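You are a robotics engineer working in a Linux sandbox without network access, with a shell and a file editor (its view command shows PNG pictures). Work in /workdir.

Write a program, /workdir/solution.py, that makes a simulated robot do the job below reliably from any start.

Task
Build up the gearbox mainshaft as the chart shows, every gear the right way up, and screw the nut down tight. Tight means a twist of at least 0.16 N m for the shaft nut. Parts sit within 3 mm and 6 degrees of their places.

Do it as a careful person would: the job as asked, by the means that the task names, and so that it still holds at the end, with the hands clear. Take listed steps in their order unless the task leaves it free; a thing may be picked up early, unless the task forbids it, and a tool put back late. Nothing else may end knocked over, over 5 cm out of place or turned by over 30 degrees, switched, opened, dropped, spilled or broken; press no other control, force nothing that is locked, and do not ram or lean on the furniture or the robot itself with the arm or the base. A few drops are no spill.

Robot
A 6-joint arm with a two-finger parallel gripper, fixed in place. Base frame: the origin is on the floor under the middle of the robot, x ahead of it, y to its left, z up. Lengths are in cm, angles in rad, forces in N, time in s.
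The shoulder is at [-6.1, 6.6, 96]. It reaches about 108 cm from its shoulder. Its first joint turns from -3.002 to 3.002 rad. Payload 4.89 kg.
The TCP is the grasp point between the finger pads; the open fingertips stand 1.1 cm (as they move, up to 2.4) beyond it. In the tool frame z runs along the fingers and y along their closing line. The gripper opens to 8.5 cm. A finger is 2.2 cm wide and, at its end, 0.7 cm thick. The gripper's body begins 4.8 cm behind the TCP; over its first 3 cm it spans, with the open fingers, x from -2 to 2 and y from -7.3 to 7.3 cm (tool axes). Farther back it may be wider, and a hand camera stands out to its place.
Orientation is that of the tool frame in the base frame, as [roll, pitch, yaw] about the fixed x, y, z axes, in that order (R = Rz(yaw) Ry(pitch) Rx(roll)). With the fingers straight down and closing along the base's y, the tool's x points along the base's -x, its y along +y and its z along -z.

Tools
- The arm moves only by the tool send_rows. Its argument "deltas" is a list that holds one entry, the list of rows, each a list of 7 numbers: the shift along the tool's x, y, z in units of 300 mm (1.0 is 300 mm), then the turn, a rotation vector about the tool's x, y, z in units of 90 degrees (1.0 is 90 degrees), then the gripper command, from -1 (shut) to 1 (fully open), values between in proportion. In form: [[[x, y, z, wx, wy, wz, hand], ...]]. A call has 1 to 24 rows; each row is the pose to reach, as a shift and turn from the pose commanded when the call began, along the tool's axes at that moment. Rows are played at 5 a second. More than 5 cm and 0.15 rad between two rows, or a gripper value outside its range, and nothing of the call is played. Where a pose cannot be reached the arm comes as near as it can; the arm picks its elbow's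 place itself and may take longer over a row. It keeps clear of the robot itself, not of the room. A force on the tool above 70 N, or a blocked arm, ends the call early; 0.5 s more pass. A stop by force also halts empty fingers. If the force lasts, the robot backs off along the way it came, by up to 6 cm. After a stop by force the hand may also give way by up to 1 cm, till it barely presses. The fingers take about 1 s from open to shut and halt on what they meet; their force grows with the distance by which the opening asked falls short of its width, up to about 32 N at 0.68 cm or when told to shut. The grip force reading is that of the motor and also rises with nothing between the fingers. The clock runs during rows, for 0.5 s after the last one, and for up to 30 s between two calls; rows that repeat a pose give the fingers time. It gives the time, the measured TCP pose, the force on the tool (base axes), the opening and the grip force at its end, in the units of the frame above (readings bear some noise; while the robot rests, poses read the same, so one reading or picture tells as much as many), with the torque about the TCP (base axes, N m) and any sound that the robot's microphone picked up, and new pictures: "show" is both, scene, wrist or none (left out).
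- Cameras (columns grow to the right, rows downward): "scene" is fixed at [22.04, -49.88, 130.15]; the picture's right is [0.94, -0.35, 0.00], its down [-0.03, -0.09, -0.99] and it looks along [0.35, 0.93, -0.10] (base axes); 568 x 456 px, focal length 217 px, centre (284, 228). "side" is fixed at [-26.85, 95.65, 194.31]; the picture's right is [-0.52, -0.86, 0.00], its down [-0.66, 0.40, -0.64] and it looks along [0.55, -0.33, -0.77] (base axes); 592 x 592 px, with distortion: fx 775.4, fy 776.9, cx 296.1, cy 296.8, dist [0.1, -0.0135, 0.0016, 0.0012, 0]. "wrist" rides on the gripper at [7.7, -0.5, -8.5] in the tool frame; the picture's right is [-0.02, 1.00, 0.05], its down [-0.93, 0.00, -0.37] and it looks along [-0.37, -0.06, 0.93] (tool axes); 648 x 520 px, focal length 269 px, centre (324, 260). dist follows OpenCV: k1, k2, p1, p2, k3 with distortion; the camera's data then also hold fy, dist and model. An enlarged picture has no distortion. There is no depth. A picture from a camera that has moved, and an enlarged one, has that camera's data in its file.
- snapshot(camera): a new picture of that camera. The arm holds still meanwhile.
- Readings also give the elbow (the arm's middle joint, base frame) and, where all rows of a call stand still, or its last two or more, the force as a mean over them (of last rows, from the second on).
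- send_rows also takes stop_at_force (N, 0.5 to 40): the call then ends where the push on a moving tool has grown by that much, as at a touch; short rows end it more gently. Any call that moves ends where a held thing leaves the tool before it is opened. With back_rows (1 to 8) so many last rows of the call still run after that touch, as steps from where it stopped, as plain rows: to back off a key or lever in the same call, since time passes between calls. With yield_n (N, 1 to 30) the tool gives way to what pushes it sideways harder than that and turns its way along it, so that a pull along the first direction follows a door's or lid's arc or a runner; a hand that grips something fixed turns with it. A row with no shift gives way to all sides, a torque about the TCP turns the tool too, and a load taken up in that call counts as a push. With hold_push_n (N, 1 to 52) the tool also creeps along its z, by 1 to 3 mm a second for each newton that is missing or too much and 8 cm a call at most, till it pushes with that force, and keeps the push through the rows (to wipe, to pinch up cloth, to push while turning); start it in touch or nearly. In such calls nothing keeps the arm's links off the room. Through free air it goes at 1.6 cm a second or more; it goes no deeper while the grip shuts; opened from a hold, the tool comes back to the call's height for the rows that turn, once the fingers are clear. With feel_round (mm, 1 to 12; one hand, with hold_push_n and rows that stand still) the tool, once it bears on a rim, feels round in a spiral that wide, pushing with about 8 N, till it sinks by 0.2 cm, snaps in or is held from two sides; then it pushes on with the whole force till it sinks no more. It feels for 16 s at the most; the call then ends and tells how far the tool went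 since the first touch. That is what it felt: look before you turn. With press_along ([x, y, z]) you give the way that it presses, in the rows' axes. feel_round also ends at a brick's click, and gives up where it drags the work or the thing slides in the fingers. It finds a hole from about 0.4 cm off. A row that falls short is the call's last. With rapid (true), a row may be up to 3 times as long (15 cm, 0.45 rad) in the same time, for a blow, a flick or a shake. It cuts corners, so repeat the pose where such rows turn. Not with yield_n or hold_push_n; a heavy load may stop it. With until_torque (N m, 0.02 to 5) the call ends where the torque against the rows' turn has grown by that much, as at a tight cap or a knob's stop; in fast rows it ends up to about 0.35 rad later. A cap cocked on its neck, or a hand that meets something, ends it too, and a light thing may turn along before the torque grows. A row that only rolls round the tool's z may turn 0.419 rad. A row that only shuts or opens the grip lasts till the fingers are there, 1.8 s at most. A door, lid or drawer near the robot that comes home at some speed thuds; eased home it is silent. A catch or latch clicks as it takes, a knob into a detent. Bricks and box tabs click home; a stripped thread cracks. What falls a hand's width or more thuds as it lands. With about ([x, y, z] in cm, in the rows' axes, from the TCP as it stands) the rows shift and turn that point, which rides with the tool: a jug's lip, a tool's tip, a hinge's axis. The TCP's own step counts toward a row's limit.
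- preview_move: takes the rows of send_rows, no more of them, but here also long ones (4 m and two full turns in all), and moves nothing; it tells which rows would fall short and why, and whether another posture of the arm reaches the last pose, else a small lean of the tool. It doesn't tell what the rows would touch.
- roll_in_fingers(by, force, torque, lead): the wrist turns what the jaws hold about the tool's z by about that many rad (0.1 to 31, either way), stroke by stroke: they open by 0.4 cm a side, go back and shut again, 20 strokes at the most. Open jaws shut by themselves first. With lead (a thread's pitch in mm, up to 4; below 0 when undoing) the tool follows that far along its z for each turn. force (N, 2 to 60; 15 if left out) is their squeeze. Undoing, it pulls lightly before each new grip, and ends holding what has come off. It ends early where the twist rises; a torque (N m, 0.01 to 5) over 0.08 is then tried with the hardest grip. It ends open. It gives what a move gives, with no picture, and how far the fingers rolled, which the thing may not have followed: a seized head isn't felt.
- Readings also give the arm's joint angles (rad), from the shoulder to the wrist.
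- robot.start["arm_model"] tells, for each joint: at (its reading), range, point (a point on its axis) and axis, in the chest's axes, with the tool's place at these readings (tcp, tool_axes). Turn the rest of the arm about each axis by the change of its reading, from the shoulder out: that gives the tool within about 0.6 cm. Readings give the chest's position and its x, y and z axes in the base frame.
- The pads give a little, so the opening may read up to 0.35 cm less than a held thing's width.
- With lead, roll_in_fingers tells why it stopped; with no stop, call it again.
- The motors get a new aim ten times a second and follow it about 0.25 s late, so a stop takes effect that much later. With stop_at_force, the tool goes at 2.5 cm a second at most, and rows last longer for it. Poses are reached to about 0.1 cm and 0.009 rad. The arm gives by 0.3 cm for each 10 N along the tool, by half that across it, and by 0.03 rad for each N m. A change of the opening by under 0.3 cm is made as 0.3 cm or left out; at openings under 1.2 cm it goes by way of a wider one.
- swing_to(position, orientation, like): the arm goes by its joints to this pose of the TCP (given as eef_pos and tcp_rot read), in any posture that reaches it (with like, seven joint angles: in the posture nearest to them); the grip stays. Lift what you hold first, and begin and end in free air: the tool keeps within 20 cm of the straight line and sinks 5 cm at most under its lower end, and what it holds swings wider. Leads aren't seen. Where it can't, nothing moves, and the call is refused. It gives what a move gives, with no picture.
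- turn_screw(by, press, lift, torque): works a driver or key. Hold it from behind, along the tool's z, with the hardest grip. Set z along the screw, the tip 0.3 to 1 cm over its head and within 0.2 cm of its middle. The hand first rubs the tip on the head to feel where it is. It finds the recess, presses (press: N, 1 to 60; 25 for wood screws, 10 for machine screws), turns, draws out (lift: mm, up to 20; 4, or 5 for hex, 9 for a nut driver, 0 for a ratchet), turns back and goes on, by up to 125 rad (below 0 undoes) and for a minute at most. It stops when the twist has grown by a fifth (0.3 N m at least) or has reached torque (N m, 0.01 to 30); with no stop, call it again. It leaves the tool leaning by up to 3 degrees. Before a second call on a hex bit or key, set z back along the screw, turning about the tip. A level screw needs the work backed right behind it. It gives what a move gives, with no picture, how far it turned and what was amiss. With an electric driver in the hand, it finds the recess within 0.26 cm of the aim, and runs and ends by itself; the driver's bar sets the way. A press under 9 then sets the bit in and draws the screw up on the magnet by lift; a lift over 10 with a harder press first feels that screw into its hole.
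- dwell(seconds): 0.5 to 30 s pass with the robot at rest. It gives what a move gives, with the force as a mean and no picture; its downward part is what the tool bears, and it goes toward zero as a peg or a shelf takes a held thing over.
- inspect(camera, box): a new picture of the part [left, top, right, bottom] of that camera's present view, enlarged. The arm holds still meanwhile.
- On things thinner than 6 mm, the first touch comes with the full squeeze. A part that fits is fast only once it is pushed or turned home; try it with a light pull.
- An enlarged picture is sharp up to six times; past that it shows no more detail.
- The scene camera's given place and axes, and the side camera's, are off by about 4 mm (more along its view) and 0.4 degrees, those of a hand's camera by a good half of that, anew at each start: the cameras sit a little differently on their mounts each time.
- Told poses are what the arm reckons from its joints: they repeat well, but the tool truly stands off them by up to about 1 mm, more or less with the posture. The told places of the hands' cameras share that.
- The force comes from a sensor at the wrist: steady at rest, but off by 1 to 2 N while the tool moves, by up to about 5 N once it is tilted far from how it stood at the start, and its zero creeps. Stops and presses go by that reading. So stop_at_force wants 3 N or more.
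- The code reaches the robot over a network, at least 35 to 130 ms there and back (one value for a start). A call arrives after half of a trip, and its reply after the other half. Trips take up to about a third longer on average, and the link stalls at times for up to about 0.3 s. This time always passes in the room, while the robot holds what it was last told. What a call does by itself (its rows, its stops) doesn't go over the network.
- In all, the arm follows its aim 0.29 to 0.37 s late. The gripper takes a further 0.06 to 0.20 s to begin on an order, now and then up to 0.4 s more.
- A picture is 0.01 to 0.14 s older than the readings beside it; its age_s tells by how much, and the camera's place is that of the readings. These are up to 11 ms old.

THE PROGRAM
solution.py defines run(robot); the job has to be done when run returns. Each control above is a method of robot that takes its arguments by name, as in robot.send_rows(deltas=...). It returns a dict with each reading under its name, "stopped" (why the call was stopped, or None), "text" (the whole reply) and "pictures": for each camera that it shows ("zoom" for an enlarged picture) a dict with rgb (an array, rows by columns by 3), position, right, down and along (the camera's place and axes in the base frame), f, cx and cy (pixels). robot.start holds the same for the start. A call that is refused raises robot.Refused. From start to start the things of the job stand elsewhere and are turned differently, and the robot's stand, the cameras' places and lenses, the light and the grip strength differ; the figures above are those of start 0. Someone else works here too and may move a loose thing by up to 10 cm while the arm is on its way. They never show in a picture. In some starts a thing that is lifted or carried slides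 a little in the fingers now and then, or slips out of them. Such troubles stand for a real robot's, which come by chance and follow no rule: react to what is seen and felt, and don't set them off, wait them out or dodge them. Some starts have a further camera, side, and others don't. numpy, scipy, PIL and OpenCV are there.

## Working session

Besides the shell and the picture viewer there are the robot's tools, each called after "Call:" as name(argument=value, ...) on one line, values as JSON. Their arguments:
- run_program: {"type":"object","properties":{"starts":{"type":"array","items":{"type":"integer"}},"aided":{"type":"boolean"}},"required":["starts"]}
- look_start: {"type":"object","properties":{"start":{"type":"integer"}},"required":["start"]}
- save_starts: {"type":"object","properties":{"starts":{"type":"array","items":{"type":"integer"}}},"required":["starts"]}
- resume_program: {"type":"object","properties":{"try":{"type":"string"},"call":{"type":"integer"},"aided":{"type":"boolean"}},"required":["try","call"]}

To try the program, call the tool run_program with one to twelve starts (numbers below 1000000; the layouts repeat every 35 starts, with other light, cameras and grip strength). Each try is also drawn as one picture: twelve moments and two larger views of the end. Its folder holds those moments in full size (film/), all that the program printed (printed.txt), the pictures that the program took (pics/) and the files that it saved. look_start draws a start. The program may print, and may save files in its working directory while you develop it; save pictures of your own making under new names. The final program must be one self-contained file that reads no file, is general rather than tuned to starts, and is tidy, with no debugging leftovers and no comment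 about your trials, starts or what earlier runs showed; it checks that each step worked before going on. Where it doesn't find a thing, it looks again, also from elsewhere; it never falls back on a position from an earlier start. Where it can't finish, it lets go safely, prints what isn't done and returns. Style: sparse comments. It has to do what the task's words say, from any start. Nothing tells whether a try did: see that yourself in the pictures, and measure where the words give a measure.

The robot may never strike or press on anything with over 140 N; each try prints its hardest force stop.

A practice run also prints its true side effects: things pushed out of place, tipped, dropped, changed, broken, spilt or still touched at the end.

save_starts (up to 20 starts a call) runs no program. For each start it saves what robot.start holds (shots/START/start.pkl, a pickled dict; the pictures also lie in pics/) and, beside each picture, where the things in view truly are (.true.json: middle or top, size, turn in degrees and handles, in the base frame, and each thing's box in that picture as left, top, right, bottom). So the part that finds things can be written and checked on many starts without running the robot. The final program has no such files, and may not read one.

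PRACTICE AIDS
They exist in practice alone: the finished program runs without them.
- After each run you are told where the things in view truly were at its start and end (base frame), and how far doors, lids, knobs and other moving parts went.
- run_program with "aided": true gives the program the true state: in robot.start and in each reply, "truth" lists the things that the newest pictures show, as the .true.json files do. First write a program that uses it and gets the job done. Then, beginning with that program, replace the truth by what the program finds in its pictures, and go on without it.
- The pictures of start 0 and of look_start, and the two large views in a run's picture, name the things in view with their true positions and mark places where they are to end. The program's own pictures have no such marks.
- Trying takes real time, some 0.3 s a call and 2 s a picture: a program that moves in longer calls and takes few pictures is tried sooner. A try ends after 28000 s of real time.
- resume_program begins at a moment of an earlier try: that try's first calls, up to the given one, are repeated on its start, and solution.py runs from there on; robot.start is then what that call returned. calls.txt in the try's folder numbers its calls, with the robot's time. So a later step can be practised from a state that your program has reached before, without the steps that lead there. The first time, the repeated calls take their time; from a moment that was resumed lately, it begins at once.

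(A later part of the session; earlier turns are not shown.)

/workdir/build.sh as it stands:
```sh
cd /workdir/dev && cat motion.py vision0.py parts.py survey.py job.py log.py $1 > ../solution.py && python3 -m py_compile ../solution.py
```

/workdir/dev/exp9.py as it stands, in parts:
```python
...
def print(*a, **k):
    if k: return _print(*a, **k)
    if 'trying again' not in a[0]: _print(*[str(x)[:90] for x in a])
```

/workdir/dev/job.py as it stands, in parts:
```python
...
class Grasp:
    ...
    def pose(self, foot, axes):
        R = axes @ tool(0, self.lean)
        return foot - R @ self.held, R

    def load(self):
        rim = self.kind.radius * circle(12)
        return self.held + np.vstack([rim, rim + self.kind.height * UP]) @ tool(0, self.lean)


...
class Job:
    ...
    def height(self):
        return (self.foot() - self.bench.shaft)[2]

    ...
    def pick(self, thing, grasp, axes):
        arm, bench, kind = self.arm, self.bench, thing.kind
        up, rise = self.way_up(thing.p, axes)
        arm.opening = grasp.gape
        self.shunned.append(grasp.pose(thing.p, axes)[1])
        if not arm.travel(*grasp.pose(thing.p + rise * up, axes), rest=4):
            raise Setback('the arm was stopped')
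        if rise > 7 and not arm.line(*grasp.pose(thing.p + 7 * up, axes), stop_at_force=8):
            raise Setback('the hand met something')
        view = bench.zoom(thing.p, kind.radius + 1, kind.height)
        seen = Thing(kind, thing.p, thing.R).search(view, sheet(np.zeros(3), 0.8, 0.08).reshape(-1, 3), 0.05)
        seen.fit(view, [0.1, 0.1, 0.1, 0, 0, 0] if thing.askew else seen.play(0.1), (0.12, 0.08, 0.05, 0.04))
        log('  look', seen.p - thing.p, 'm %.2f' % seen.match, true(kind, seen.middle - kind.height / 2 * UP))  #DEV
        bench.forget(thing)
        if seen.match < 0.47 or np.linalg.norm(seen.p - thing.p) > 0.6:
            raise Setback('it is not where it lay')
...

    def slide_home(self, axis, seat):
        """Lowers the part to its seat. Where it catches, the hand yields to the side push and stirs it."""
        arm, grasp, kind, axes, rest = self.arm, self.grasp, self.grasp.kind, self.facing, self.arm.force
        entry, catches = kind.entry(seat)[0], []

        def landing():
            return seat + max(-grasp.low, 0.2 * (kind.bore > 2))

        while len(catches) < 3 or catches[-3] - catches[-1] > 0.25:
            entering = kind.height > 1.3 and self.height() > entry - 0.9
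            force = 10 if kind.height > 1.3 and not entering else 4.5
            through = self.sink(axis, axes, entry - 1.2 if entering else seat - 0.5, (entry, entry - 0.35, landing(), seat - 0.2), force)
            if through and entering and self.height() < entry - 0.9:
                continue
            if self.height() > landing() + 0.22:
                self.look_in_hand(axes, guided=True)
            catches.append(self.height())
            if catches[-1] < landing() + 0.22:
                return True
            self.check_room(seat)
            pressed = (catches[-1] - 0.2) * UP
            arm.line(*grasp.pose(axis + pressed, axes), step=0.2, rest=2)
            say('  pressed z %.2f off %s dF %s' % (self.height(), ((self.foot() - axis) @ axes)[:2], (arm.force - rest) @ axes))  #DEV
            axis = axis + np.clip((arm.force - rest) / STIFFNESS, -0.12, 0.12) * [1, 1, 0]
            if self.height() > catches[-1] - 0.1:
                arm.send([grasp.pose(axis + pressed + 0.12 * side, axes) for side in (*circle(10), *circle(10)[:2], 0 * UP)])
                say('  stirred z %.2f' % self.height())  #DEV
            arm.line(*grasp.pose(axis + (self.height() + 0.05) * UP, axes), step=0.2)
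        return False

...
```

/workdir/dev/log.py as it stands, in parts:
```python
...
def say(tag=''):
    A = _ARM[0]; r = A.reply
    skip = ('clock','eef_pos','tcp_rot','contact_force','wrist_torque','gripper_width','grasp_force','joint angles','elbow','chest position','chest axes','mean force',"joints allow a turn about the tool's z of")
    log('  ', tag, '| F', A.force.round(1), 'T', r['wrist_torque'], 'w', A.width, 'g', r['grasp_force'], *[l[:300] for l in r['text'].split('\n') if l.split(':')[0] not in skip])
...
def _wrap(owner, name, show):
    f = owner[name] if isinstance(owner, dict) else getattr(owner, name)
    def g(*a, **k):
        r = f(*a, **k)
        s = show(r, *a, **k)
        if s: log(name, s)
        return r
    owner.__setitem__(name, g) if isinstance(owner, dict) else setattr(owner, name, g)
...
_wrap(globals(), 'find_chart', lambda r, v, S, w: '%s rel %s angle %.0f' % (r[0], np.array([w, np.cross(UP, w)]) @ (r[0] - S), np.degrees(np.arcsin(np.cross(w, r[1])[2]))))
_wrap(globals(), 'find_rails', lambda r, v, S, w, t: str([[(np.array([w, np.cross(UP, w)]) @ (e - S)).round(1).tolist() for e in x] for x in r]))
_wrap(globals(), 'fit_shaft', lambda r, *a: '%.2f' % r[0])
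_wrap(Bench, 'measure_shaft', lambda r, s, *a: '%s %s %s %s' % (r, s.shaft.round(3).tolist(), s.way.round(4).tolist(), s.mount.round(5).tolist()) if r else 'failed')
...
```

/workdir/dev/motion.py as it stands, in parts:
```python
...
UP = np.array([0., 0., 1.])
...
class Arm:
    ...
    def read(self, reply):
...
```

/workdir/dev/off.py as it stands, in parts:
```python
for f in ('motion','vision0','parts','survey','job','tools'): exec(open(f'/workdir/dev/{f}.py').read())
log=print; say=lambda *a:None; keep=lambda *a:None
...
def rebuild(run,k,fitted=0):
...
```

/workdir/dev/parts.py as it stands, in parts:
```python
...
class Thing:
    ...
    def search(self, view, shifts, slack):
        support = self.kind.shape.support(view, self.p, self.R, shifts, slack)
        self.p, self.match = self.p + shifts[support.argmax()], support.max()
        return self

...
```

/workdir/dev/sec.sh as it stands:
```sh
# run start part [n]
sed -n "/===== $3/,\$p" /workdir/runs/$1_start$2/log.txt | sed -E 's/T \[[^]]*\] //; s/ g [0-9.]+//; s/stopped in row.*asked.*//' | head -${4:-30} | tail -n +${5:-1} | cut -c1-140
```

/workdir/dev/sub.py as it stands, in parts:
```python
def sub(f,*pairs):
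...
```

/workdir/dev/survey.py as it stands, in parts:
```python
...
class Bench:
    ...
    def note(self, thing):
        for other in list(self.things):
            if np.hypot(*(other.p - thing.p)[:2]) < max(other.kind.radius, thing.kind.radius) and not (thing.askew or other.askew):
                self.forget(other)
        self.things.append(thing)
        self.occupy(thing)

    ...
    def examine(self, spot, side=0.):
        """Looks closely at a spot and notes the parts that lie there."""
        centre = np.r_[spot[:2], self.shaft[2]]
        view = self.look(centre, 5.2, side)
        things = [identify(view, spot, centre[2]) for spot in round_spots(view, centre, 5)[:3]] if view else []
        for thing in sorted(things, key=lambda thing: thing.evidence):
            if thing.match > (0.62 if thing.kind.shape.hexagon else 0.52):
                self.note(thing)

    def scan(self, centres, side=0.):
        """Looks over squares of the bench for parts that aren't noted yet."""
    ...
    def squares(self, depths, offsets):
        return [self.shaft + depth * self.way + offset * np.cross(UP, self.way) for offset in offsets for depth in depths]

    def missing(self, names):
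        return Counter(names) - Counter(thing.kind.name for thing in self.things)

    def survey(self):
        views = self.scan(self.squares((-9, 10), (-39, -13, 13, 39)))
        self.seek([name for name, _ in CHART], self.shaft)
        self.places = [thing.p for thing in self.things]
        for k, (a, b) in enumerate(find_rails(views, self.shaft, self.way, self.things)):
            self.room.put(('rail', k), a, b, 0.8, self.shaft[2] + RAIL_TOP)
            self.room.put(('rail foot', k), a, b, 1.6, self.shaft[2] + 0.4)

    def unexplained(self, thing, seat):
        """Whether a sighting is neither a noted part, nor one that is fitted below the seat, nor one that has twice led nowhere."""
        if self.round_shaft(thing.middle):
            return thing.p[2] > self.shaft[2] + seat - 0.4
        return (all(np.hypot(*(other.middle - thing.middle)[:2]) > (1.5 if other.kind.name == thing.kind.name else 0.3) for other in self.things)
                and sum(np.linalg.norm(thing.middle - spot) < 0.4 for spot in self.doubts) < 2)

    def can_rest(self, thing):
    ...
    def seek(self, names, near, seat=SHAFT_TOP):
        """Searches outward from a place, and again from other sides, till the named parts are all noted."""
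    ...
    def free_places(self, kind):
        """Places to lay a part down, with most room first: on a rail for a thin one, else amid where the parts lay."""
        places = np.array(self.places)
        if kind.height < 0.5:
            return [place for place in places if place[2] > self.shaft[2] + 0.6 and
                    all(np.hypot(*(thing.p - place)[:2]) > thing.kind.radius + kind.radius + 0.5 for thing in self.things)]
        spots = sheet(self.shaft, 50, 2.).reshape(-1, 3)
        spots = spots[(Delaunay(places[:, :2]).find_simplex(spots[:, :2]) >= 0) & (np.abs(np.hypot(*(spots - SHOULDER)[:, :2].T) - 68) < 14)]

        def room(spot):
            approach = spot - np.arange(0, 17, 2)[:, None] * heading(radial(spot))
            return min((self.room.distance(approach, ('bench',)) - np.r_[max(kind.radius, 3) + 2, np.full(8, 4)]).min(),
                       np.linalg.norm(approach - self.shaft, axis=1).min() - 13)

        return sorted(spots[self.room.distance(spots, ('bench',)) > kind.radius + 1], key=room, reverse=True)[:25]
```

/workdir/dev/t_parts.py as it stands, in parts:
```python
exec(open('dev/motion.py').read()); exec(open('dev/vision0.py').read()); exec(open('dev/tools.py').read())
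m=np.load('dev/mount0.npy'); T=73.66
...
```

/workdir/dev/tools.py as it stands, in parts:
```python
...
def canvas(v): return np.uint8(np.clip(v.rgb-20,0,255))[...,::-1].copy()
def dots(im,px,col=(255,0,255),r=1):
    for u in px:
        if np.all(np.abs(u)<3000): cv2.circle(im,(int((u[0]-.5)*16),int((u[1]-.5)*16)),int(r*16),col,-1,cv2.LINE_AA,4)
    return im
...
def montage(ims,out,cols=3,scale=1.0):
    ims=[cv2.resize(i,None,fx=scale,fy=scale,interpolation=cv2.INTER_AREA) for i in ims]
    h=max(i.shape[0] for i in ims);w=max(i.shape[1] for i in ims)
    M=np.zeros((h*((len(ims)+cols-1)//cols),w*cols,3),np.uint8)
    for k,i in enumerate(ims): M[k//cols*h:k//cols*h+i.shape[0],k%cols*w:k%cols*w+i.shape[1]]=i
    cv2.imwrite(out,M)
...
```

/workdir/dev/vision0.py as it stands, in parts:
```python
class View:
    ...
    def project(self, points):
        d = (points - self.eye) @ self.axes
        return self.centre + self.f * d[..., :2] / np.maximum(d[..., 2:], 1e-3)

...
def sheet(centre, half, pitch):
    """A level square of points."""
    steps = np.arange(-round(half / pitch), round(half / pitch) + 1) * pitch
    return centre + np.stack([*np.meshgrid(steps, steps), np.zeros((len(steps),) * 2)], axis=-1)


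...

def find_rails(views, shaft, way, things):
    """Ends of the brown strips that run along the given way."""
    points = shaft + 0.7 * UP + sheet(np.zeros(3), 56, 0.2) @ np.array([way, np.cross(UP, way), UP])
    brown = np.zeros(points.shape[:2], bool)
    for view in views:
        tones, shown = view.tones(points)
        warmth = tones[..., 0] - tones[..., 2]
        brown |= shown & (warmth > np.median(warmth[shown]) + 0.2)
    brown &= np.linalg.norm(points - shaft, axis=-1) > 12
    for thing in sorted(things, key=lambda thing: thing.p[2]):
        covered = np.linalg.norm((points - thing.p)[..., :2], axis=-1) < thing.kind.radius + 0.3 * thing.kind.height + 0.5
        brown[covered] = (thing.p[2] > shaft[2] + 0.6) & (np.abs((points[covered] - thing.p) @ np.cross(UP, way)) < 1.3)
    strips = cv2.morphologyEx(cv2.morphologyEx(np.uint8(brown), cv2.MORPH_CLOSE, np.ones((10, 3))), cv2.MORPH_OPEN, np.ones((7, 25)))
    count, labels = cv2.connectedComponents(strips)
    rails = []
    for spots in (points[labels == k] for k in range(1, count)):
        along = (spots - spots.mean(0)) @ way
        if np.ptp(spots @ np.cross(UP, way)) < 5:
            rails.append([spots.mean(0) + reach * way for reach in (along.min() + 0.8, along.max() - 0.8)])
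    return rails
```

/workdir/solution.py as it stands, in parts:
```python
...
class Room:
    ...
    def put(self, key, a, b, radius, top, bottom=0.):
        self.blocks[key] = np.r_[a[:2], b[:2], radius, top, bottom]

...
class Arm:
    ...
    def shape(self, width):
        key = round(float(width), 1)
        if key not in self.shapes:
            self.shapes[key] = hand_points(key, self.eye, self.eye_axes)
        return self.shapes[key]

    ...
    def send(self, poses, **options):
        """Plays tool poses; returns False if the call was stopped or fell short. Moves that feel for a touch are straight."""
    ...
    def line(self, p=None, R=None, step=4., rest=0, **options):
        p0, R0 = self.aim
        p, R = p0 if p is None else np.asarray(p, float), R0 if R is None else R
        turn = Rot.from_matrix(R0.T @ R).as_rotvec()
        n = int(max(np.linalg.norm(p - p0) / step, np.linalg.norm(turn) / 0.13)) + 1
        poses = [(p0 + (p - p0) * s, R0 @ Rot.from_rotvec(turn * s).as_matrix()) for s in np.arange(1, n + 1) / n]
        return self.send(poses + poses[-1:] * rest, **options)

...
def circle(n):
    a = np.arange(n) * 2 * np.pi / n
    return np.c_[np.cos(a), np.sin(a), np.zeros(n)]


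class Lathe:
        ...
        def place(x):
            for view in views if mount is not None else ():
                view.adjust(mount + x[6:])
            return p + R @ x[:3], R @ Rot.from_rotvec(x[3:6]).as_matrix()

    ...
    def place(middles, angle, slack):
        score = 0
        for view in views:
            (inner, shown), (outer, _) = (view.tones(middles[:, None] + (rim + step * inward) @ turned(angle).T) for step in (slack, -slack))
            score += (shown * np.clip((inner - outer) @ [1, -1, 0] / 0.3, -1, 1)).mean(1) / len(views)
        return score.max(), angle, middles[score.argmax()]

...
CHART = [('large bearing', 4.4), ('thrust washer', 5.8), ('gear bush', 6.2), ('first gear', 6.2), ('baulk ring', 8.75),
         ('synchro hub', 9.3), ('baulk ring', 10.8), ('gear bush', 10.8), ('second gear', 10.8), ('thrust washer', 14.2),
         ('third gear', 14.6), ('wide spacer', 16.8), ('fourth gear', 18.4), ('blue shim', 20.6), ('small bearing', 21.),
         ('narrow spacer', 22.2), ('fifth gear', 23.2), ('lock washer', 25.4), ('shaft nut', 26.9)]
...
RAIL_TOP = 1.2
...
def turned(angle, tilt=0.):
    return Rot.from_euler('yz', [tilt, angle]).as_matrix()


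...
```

```bash
cd /workdir && grep find_rails runs/020_start72/log.txt; sh dev/sec.sh 020 72 'thrust washer' 22; grep -E " (690|697|704|708|734)\.[0-9] s" runs/020_start72/calls.txt; ls runs/020_start72/pics | grep png | tr '\n' ' ' | cut -c900-1800
```

```text
 116.9 find_rails [[[-6.2, -34.2], [1.4, -34.2]], [[-0.4, 36.6], [8.2, 36.6]], [[-15.2, 36.6], [-8.0, 36.6]]]
 191.0 ===== thrust washer 5.8
 191.0   grasp lean 44 low -0.50 turn 28 free 0.72 world 44 roll 0 direct
 195.6   look [ 0.03 -0.02  0.07] m 0.95 
 199.4    down [ 0.1   0.07 -0.07] | F [-1.3  0.1 -0.5] w 6.0
 201.2    shut | F [-1.6  0.  -0.4] w 4.79
 202.7    lifted | F [-1.6 -0.3 -1.3] w 4.79
 204.2    TRAVEL STOPPED | F [-1.8  0.  -1.5] w 3.8 heard: thud stopped in row 5: the held thing left the tool; the commanded pose is now th
 205.8    LOST | F [-1.4 -0.6 -0.9] w 3.8
 205.8 SETBACK it is not in the fingers
 205.8 ===== thrust washer 5.8
 209.5    lost at [39.86 75.53 87.54] now 
 213.2   SEATED [-0.02 -0.   -0.04] m 0.34 
 215.4   SEATED [ 0.01 -0.03 -0.02] m 0.34 
 223.6 find_chart [69.1  73.8  73.47] rel [17.09 16.69] angle 1
 228.7 note thrust washer [40.39 80.01 74.64] tilt 0 m 0.76 e 1.16
 228.7 note thrust washer [40.95 75.48 73.44] tilt 1 m 0.84 e 1.48
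 228.7 note thrust washer [40.39 80.   74.64] tilt 1 m 0.77 e 1.29
 228.7 note thrust washer [40.95 75.48 73.43] tilt 1 m 0.85 e 1.42
 236.3 size_up [40.39 80.   73.47] thrust washer [40.34 79.94 74.69] tilt 2 m 0.72 e 1.13
 236.3 note thrust washer [40.34 79.94 74.69] tilt 2 m 0.72 e 1.13
 245.2 size_up [40.95 75.48 73.47] thrust washer [40.92 75.44 73.48] tilt 1 m 0.77 e 1.28
 245.2 note thrust washer [40.92 75.44 73.47] tilt 0 m 0.00 e 0.00
381 690.7 s send_rows
382 690.8 s inspect
386 697.2 s send_rows
387 697.3 s inspect
388 704.6 s send_rows
389 704.6 s inspect
391 708.3 s send_rows
405 734.4 s send_rows
406 734.5 s inspect
5_zoom.png 157_wrist.png 160_wrist.png 162_wrist.png 164_zoom.png 165_zoom.png 166_zoom.png 168_zoom.png 171_zoom.png 173_zoom.png 175_zoom.png 178_zoom.png 183_zoom.png 187_zoom.png 190_zoom.png 204_zoom.png 206_zoom.png 214_zoom.png 217_zoom.png 230_zoom.png 233_zoom.png 240_zoom.png 244_zoom.png 258_zoom.png 260_zoom.png 267_zoom.png 271_zoom.png 282_zoom.png 285_zoom.png 292_zoom.png 295_zoom.png 307_zoom.png 309_zoom.png 319_scene.png 320_side.png 322_zoom.png 324_zoom.png 326_wrist.png 328_wrist.png 330_wrist.png 332_zoom.png 333_zoom.png 335_zoom.png 337_zoom.png 340_zoom.png 347_zoom.png 350_zoom.png 361_zoom.png 363_zoom.png 370_zoom.png 374_zoom.png 385_zoom.png 387_zoom.png 395_zoom.png 398_zoom.png 406_zoom.png 415_zoom.png 417_zoom.png 423_scene.png 424_side.png 426_zoom.png 427_zoom.png 429_zoom.png 431_zoom.png 433_zoom.png 439_scene.png 440_side.png 442_zoom.png 443_zoom.p
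```

```bash
cd /workdir && cat > /tmp/a.py <<'E'
exec(open('/workdir/dev/off.py').read())
job=rebuild('020',72); b=job.bench; S,w=b.shaft,b.way; a=np.cross(UP,w)
ims=[]
for n in ('164_zoom','385_zoom','387_zoom','406_zoom'):
    v=V('/workdir/runs/020_start72/pics/'+n+'.png',b.mount); im=canvas(v)
    for e0,e1 in [[[-0.4, 36.6], [8.2, 36.6]], [[-15.2, 36.6], [-8.0, 36.6]]]:
        for off,z in ((.8,1.2),(-.8,1.2),(1.6,.4),(-1.6,.4)):
            P=np.linspace(S+e0[0]*w+(e0[1]+off)*a,S+e1[0]*w+(e1[1]+off)*a,30)+z*UP
            dots(im,v.project(P),(255,0,255) if z>1 else (0,255,255))
    ims.append(im)
montage(ims,'/tmp/m.png',2,0.9)
E
python3 /tmp/a.py
```

```text
(no output)
```

View /tmp/m.png

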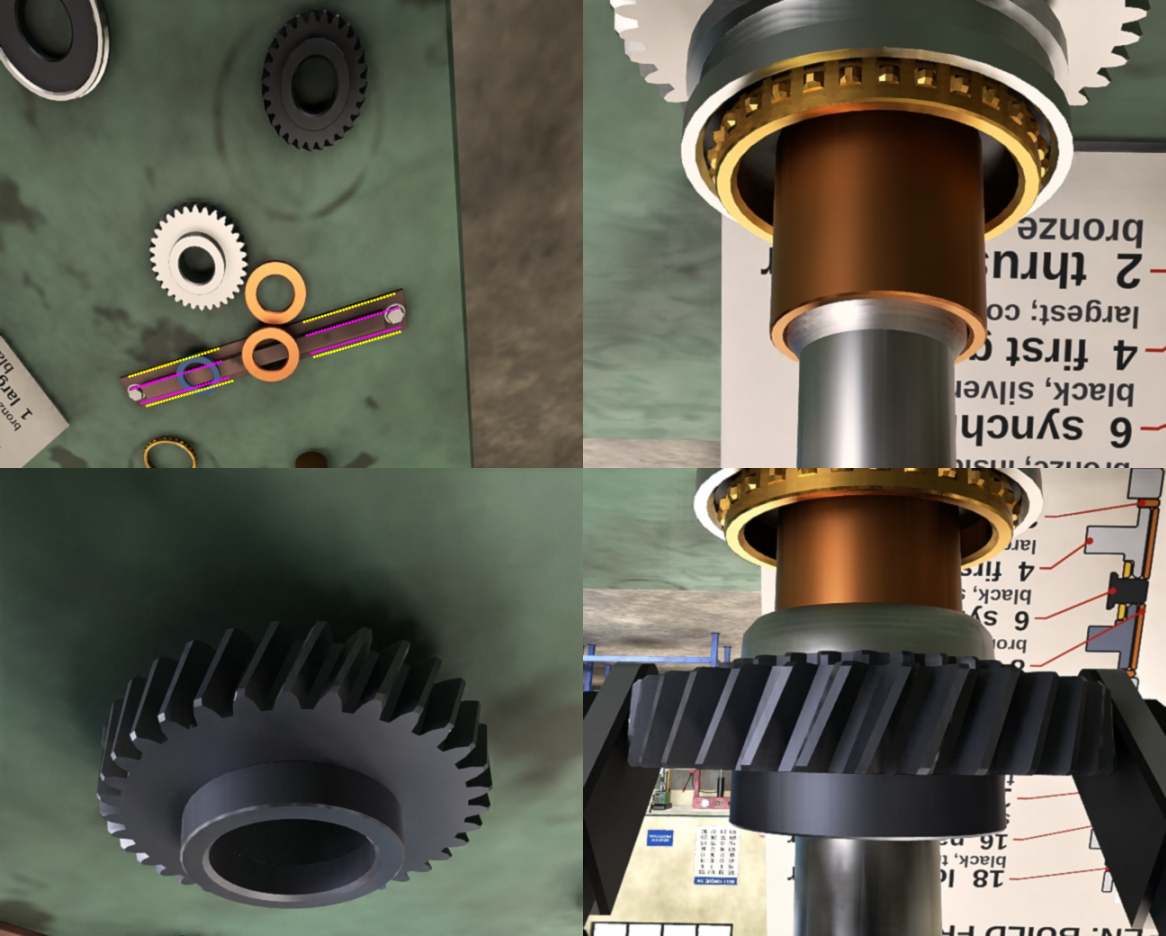

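```bash
cd /workdir && cat > /tmp/a.py <<'E'
import glob,re,numpy as np
np.set_printoptions(suppress=True,precision=1,linewidth=200)
seen={}
for f in sorted(glob.glob('/workdir/runs/0*_start*/log.txt')+glob.glob('/workdir/data/0*_start*/log.txt')):
    L=open(f).read(); s=int(re.search(r'start(\d+)',f)[1])
    m=re.search(r'measure_shaft True (\[.*?\]) (\[.*?\]) (\[.*?\])',L)
    if not m or 'find_rails' not in L: continue
    try: S,way=(np.array(eval(m[k])) for k in (1,2))
    except: continue
    A=np.array([way,np.cross([0,0,1],way)])
    N=[(n,A@(np.array(x.split(),float)-S)) for n,x in re.findall(r'note ([a-z ]*(?:washer|shim)) \[(.*?)\]',L[:L.index('find_rails')])]
    rails=eval(re.search(r'find_rails (.*)',L)[1]); out=''
    for side in (-1,1):
        n=sorted([x for x in N if x[1][1]*side>0],key=lambda x:x[1][0]); r=np.array([e for x in rails for e in x if e[1]*side>0])
        if n and len(r):
            o=np.array([x[1][1] for x in n])-r[:,1].mean()
            out+=' | %s %.1f %s %.1f off %+.1f %+.1f n%d'%(n[0][0][0],n[0][1][0]-r[:,0].min(),n[-1][0][0],r[:,0].max()-n[-1][1][0],o.min(),o.max(),len(r)/2)
    seen[s]='%3d'%s+out
for s in sorted(seen): print(seen[s])
E
python3 /tmp/a.py
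```

```text
  0 | l 3.9 l 3.7 off -0.3 -0.3 n1 | t 5.1 b 3.6 off -0.3 +0.1 n1
  1 | l 4.9 l 2.7 off -0.6 -0.6 n1 | t 4.0 b 3.9 off -0.3 -0.3 n1
  2 | l 3.8 l 3.8 off -0.3 -0.3 n1 | t 15.0 b 6.2 off +5.5 +5.7 n2
  3 | l 3.9 l 3.7 off -0.1 -0.1 n1 | t 3.9 b 1.5 off -0.6 -0.1 n1
  4 | l 2.6 l 5.2 off -0.5 -0.5 n1 | t 5.4 b 3.7 off -0.3 -0.1 n1
  5 | l 2.6 l 4.8 off -0.4 -0.4 n1 | t 2.2 b 21.3 off +5.6 +6.3 n2
  6 | l 5.3 l 2.3 off -0.2 -0.2 n1 | t 4.0 b 3.7 off -0.3 +0.3 n1
  7 | l 4.8 l 2.8 off -0.2 -0.2 n1 | t 4.3 b 2.5 off -0.4 -0.2 n1
  9 | l 3.7 l 3.7 off -0.2 -0.2 n1 | t 4.4 b 3.7 off -0.5 -0.1 n1
 10 | l 4.1 l 3.7 off -0.3 -0.3 n1 | t 5.4 b 5.9 off -0.5 +0.2 n1
 11 | l 3.9 l 3.8 off -0.3 -0.2 n1 | t 4.2 b 3.6 off -0.9 +0.0 n1
 12 | l 4.0 l 3.6 off -0.1 -0.1 n1 | t 2.1 b 2.3 off -0.6 -0.0 n1
 13 | l 4.0 l 3.6 off -0.2 -0.2 n1 | t 3.5 b 3.7 off -0.5 -0.1 n1
 14 | l 4.5 l 3.1 off -0.2 -0.2 n1 | b 1.5 t 5.1 off -0.2 +0.1 n1
 15 | l 3.0 l 4.6 off -0.1 -0.1 n1 | b 5.5 t 5.9 off -0.6 +0.2 n1
 16 | b 2.2 b 5.4 off -0.3 -0.2 n1 | l 3.1 t 3.1 off -0.4 +0.0 n1
 17 | l 3.9 l 3.7 off -0.3 -0.3 n1 | t 4.3 b 6.2 off -0.4 +0.1 n1
 18 | l 3.4 l 2.6 off -0.2 -0.2 n1 | t 2.1 b 2.0 off -0.2 -0.1 n3
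 19 | l 3.9 l 3.7 off -0.1 -0.1 n1 | t 4.2 b 3.5 off -0.5 +0.0 n1
 21 | l 3.8 l 3.6 off -0.3 -0.3 n1 | t 2.2 b 3.6 off -0.7 +0.1 n1
 22 | l 3.9 l 3.5 off -0.1 -0.1 n1 | t 4.0 b -3.3 off -0.3 +0.1 n1
 23 | l 3.7 l 3.7 off -0.2 -0.2 n1 | t 2.1 t 2.1 off -0.8 +0.3 n1
 24 | l 4.0 l 3.6 off -0.1 -0.1 n1 | t 4.0 b 3.7 off -0.5 -0.0 n1
 25 | l 3.9 l 3.7 off -0.1 -0.1 n1 | t 4.6 b 3.8 off -0.5 +0.1 n1
 26 | l 4.0 l 3.6 off -0.1 -0.1 n1 | t 3.9 b 3.5 off -0.4 -0.1 n1
 27 | l 4.0 l 3.6 off -0.3 -0.3 n1 | t 2.3 b 17.8 off +5.4 +5.7 n2
 33 | l 1.7 l 5.9 off -0.5 -0.5 n1 | t 3.9 b 3.8 off -0.3 +0.4 n1
 43 | l 3.8 l 3.8 off -0.3 -0.3 n1 | t 3.9 b -3.3 off -0.2 +0.3 n1
 63 | l 2.4 l 5.2 off -0.3 -0.3 n1 | t 4.0 b 3.7 off -0.2 -0.2 n1
 64 | l 3.8 l 3.7 off -0.3 -0.3 n1 | t 16.4 b 3.6 off +5.8 +6.4 n2
 65 | l 3.8 l 3.7 off -0.3 -0.3 n1 | t 3.9 b 3.7 off -0.3 -0.3 n1
 66 | l 3.9 l 3.7 off -0.3 -0.3 n1 | t 4.3 b 3.6 off -0.6 -0.0 n1
 67 | l 3.8 l 3.8 off -0.1 -0.1 n1 | t 5.4 b 3.7 off -0.3 +0.2 n2
 69 | l 3.9 l 3.6 off -0.3 -0.2 n1 | t 3.9 b 2.5 off -0.3 +0.1 n1
 72 | l 3.8 l 3.8 off -0.3 -0.3 n1 | t 4.1 b 6.4 off -0.3 -0.0 n2
```

```bash
cd /workdir && cat dev/sub.py && cat > /tmp/e.py <<'E'
exec(open('dev/sub.py').read())
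s=open('dev/vision0.py').read(); s=s[:s.index('def find_rails')]+'''def find_rail(views, seats, way):
    """Ends of the brown strip that runs along the given way under the seats of thin parts."""
    middle, ends = seats.mean(0) - 0.8 * UP, []
    for out in (-way, way):
        points = sheet(np.zeros(3), 3.2, 0.2) @ np.array([np.cross(out, UP), out, UP]) + middle + (((seats - middle) @ out).max() + 5) * out
        votes = 0
        for view in views:
            tones, shown = view.tones(points)
            warmth = tones[..., 0] - tones[..., 1]
            beside = np.maximum(np.median(warmth[:, :6], axis=1), np.median(warmth[:, -6:], axis=1))
            votes += shown.all(1) * ((warmth[:, 9:-9] > beside[:, None] + 0.15).mean(1) - 0.3)
        ends.append(points[np.cumsum(votes).argmax()].mean(0) - 0.7 * out)
    return ends
'''
open('dev/vision0.py','w').write(s)
E
cp dev/vision0.py /tmp/vision0_old.py; python3 /tmp/e.py; ls -d runs/*/pics | wc -l
cat > dev/t_rail.py <<'E'
for f in ('motion','vision0','parts','tools'): exec(open(f'/workdir/dev/{f}.py').read())
done=set()
for d in sorted(glob.glob('/workdir/runs/0*_start*'))[::-1]:
    try: L=open(d+'/log.txt').read()
    except: continue
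    s=int(re.search(r'start(\d+)',d)[1])
    m=re.search(r'measure_shaft True (\[.*?\]) (\[.*?\]) (\[.*?\])',L)
    if not m or 'find_rail' not in L or s in done: continue
    S,way,mount=(np.array(eval(m[k])) for k in (1,2,3))
    F=[f for f in sorted(glob.glob(d+'/pics/0[0-7][0-9]_zoom.json'))]
    views=[v for v in (V(f,mount) for f in F if json.load(open(f))['f']<800) if v.eye[2]>S[2]+36][:9]
    if len(views)<6: continue
    done.add(s); A=np.array([way,np.cross(UP,way)]); out='%3d %d'%(s,len(views))
    P=[]
    for x in re.findall(r'note [a-z ]*(?:washer|shim) \[(.*?)\]',L[:L.index('find_rail')]):
        x=np.array(x.split(),float)
        if all(np.linalg.norm(x-p)>1 for p in P): P.append(x)
    for side in (-1,1):
        seats=np.array([p for p in P if side*(p-S)@A[1]>0 and p[2]>S[2]+.6])
        e=np.array([A@(x-S) for x in find_rail(views,seats,way)]); out+=' | %5.1f %5.1f len %.1f off %.1f'%(e[0,0],e[1,0],e[1,0]-e[0,0],e[0,1])
    print(out)
E
python3 dev/t_rail.py
```

```text
def sub(f,*pairs):
    s=open('/workdir/dev/'+f).read()
    for a,b in zip(pairs[::2],pairs[1::2]):
        if isinstance(a,tuple):
            i=s.index(a[0]); j=s.index(a[1],i) if a[1] else len(s); s=s[:i]+b+s[j:]; continue
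        assert s.count(a)==1,(f,a,s.count(a))
        s=s.replace(a,b)
    open('/workdir/dev/'+f,'w').write(s)
64
 69 6 |  -6.7   1.1 len 7.8 off -34.4 | -11.7   7.2 len 19.0 off 36.8
 67 7 |  -6.3   1.5 len 7.8 off -34.5 | -15.1   8.4 len 23.5 off 36.5
 65 6 |  -6.4   1.2 len 7.6 off -34.5 | -12.0   5.8 len 17.8 off 36.5
 63 7 |  -6.3   1.3 len 7.6 off -34.5 | -15.1   8.2 len 23.3 off 36.5
 43 6 |  -6.1   1.5 len 7.6 off -34.5 | -12.4   5.3 len 17.7 off 36.5
 16 6 |  -6.1   1.5 len 7.6 off -34.2 | -13.2   7.8 len 21.0 off 36.5
 11 6 |  -6.5   1.3 len 7.8 off -34.4 | -11.9   5.6 len 17.5 off 36.2
  3 6 |  -6.4   1.4 len 7.8 off -34.5 | -12.2   7.8 len 20.0 off 36.3
 25 8 |  -6.6   1.0 len 7.6 off -34.5 | -14.7   5.9 len 20.7 off 36.6
 24 7 |  -6.3   1.3 len 7.6 off -34.5 | -15.1   8.4 len 23.5 off 36.4
 23 8 |  -6.4   1.4 len 7.8 off -34.4 | -15.2   8.4 len 23.6 off 36.4
 22 7 |  -6.2   1.4 len 7.6 off -34.5 | -15.3   8.1 len 23.5 off 36.5
 21 8 |  -6.5   1.1 len 7.6 off -34.5 | -14.9   8.5 len 23.5 off 36.5
 14 8 |  -6.0   1.6 len 7.6 off -34.6 | -15.4   8.0 len 23.4 off 36.7
 19 7 |  -6.4   1.4 len 7.8 off -34.5 | -15.1   8.4 len 23.5 off 36.3
 18 9 |  -6.5   1.1 len 7.6 off -34.6 | -15.0   8.5 len 23.5 off 36.5
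 17 7 |  -6.2   1.4 len 7.6 off -34.5 | -15.0   8.5 len 23.5 off 36.6
 13 7 |  -6.5   1.3 len 7.8 off -34.4 | -15.0   8.6 len 23.5 off 36.5
 12 7 |  -6.3   1.5 len 7.8 off -34.5 | -15.2   8.4 len 23.6 off 36.4
  9 7 |  -6.4   1.0 len 7.4 off -34.4 | -14.9   7.4 len 22.3 off 36.3
  7 8 |  -6.5   1.3 len 7.8 off -34.4 | -15.0   8.6 len 23.5 off 36.6
  6 7 |  -6.4   1.4 len 7.8 off -34.3 | -15.1   8.4 len 23.5 off 36.6
  5 7 |  -6.1   1.5 len 7.6 off -34.6 | -15.3   3.8 len 19.1 off 36.4
  4 7 |  -6.3   1.3 len 7.6 off -34.7 | -15.1   8.2 len 23.4 off 36.5
  2 7 |  -6.3   1.5 len 7.8 off -34.5 | -15.3   8.3 len 23.5 off 36.4
  1 8 |  -6.4   1.2 len 7.6 off -34.7 | -15.1   8.4 len 23.5 off 36.5
  0 7 |  -6.4   1.4 len 7.8 off -34.5 | -15.2   8.3 len 23.4 off 36.6
 27 7 |  -6.7   1.1 len 7.8 off -34.5 | -14.8   8.7 len 23.5 off 36.6
 33 7 |  -6.6   1.0 len 7.6 off -34.7 | -14.6   8.7 len 23.4 off 36.7
```

```bash
cd /workdir && cat > /tmp/e.py <<'E'
exec(open('dev/sub.py').read())
sub('survey.py',
"""            if np.hypot(*(other.p - thing.p)[:2]) < max(other.kind.radius, thing.kind.radius) and not (thing.askew or other.askew):
""","""            same = 1.5 * (other.kind.name == thing.kind.name) if thing.askew or other.askew else max(other.kind.radius, thing.kind.radius)
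            if np.hypot(*(other.middle - thing.middle)[:2]) < same:
""",
"""            if thing.match > (0.62 if thing.kind.shape.hexagon else 0.52):
""","""            known = any(other.kind is thing.kind and np.linalg.norm(other.p - thing.p) < 0.3 for other in self.things)
            if not known and thing.match > (0.62 if thing.kind.shape.hexagon else 0.52):
""",
("    def survey(self)","    def unexplained"),'''    def survey(self):
        names, views = [name for name, _ in CHART], self.scan(self.squares((-9, 10), (-39, -13, 13, 39)))
        for centre in self.squares((26,), (-24, 48, -48)):
            if self.missing(names):
                self.scan([centre])
        self.seek(names, self.shaft)
        self.places = np.array([thing.p for thing in self.things]).reshape(-1, 3)
        raised = self.places[self.places[:, 2] > self.shaft[2] + 0.6]
        sides = np.sign((raised - self.shaft) @ np.cross(UP, self.way))
        for side in set(sides):
            a, b = find_rail(views, raised[sides == side], self.way)
            self.room.put(('rail', side), a, b, 0.8, self.shaft[2] + RAIL_TOP)
            self.room.put(('rail foot', side), a, b, 1.6, self.shaft[2] + 0.4)

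''',
"""        places = np.array(self.places)
""","",
"return [place for place in places if place[2]","return [place for place in self.places if place[2]",
"Delaunay(places[:, :2])","Delaunay(self.places[:, :2])")
sub('job.py',
"    def slide_home(self",'''    def wring(self, foot, stir=0.):
        """Presses the part toward a place with a twist each way, which takes a snug fit down; stir also circles it."""
        sides = (0 * UP, *circle(10), *circle(10)[:6], 0 * UP, 0 * UP)
        self.arm.send([self.grasp.pose(foot + stir * side, turned(0.15 * side[1]) @ self.facing) for side in sides])
        say('  wrung z %.2f' % self.height())  #DEV

    def slide_home(self''',
"""            if catches[-1] < landing() + 0.22:
""","""            pressed = (catches[-1] - 0.2) * UP
            if catches[-1] < landing() + 0.22:
                if landing() == seat and not kind.shape.hexagon:
                    self.wring(axis + pressed)
""",
"""            pressed = (catches[-1] - 0.2) * UP
            arm.line""","""            arm.line""",
("                arm.send([grasp.pose(axis + pressed + 0.12","            arm.line(*grasp.pose(axis + (self.height() + 0.05)"),"                self.wring(axis + pressed, 0.12)\n")
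sub('log.py',("_wrap(globals(), 'find_rails'","_wrap(globals(), 'fit_shaft'"),"_wrap(Bench, 'survey', lambda r, s: 'find_rails ' + str([[(np.array([s.way, np.cross(UP, s.way)])[:, :2] @ (e - s.shaft[:2])).round(1).tolist() for e in (b[:2], b[2:4])] for k, b in s.room.blocks.items() if k[0] == 'rail']))\n")
E
python3 /tmp/e.py && sh build.sh && python3 dev/lint.py solution.py | grep -v "unused local"; df -h /workdir | tail -1
```

```text
unused globals {'_time', 'run'}
unused attrs set()
/dev/vda        252G  8.6G   73G  11% /
```

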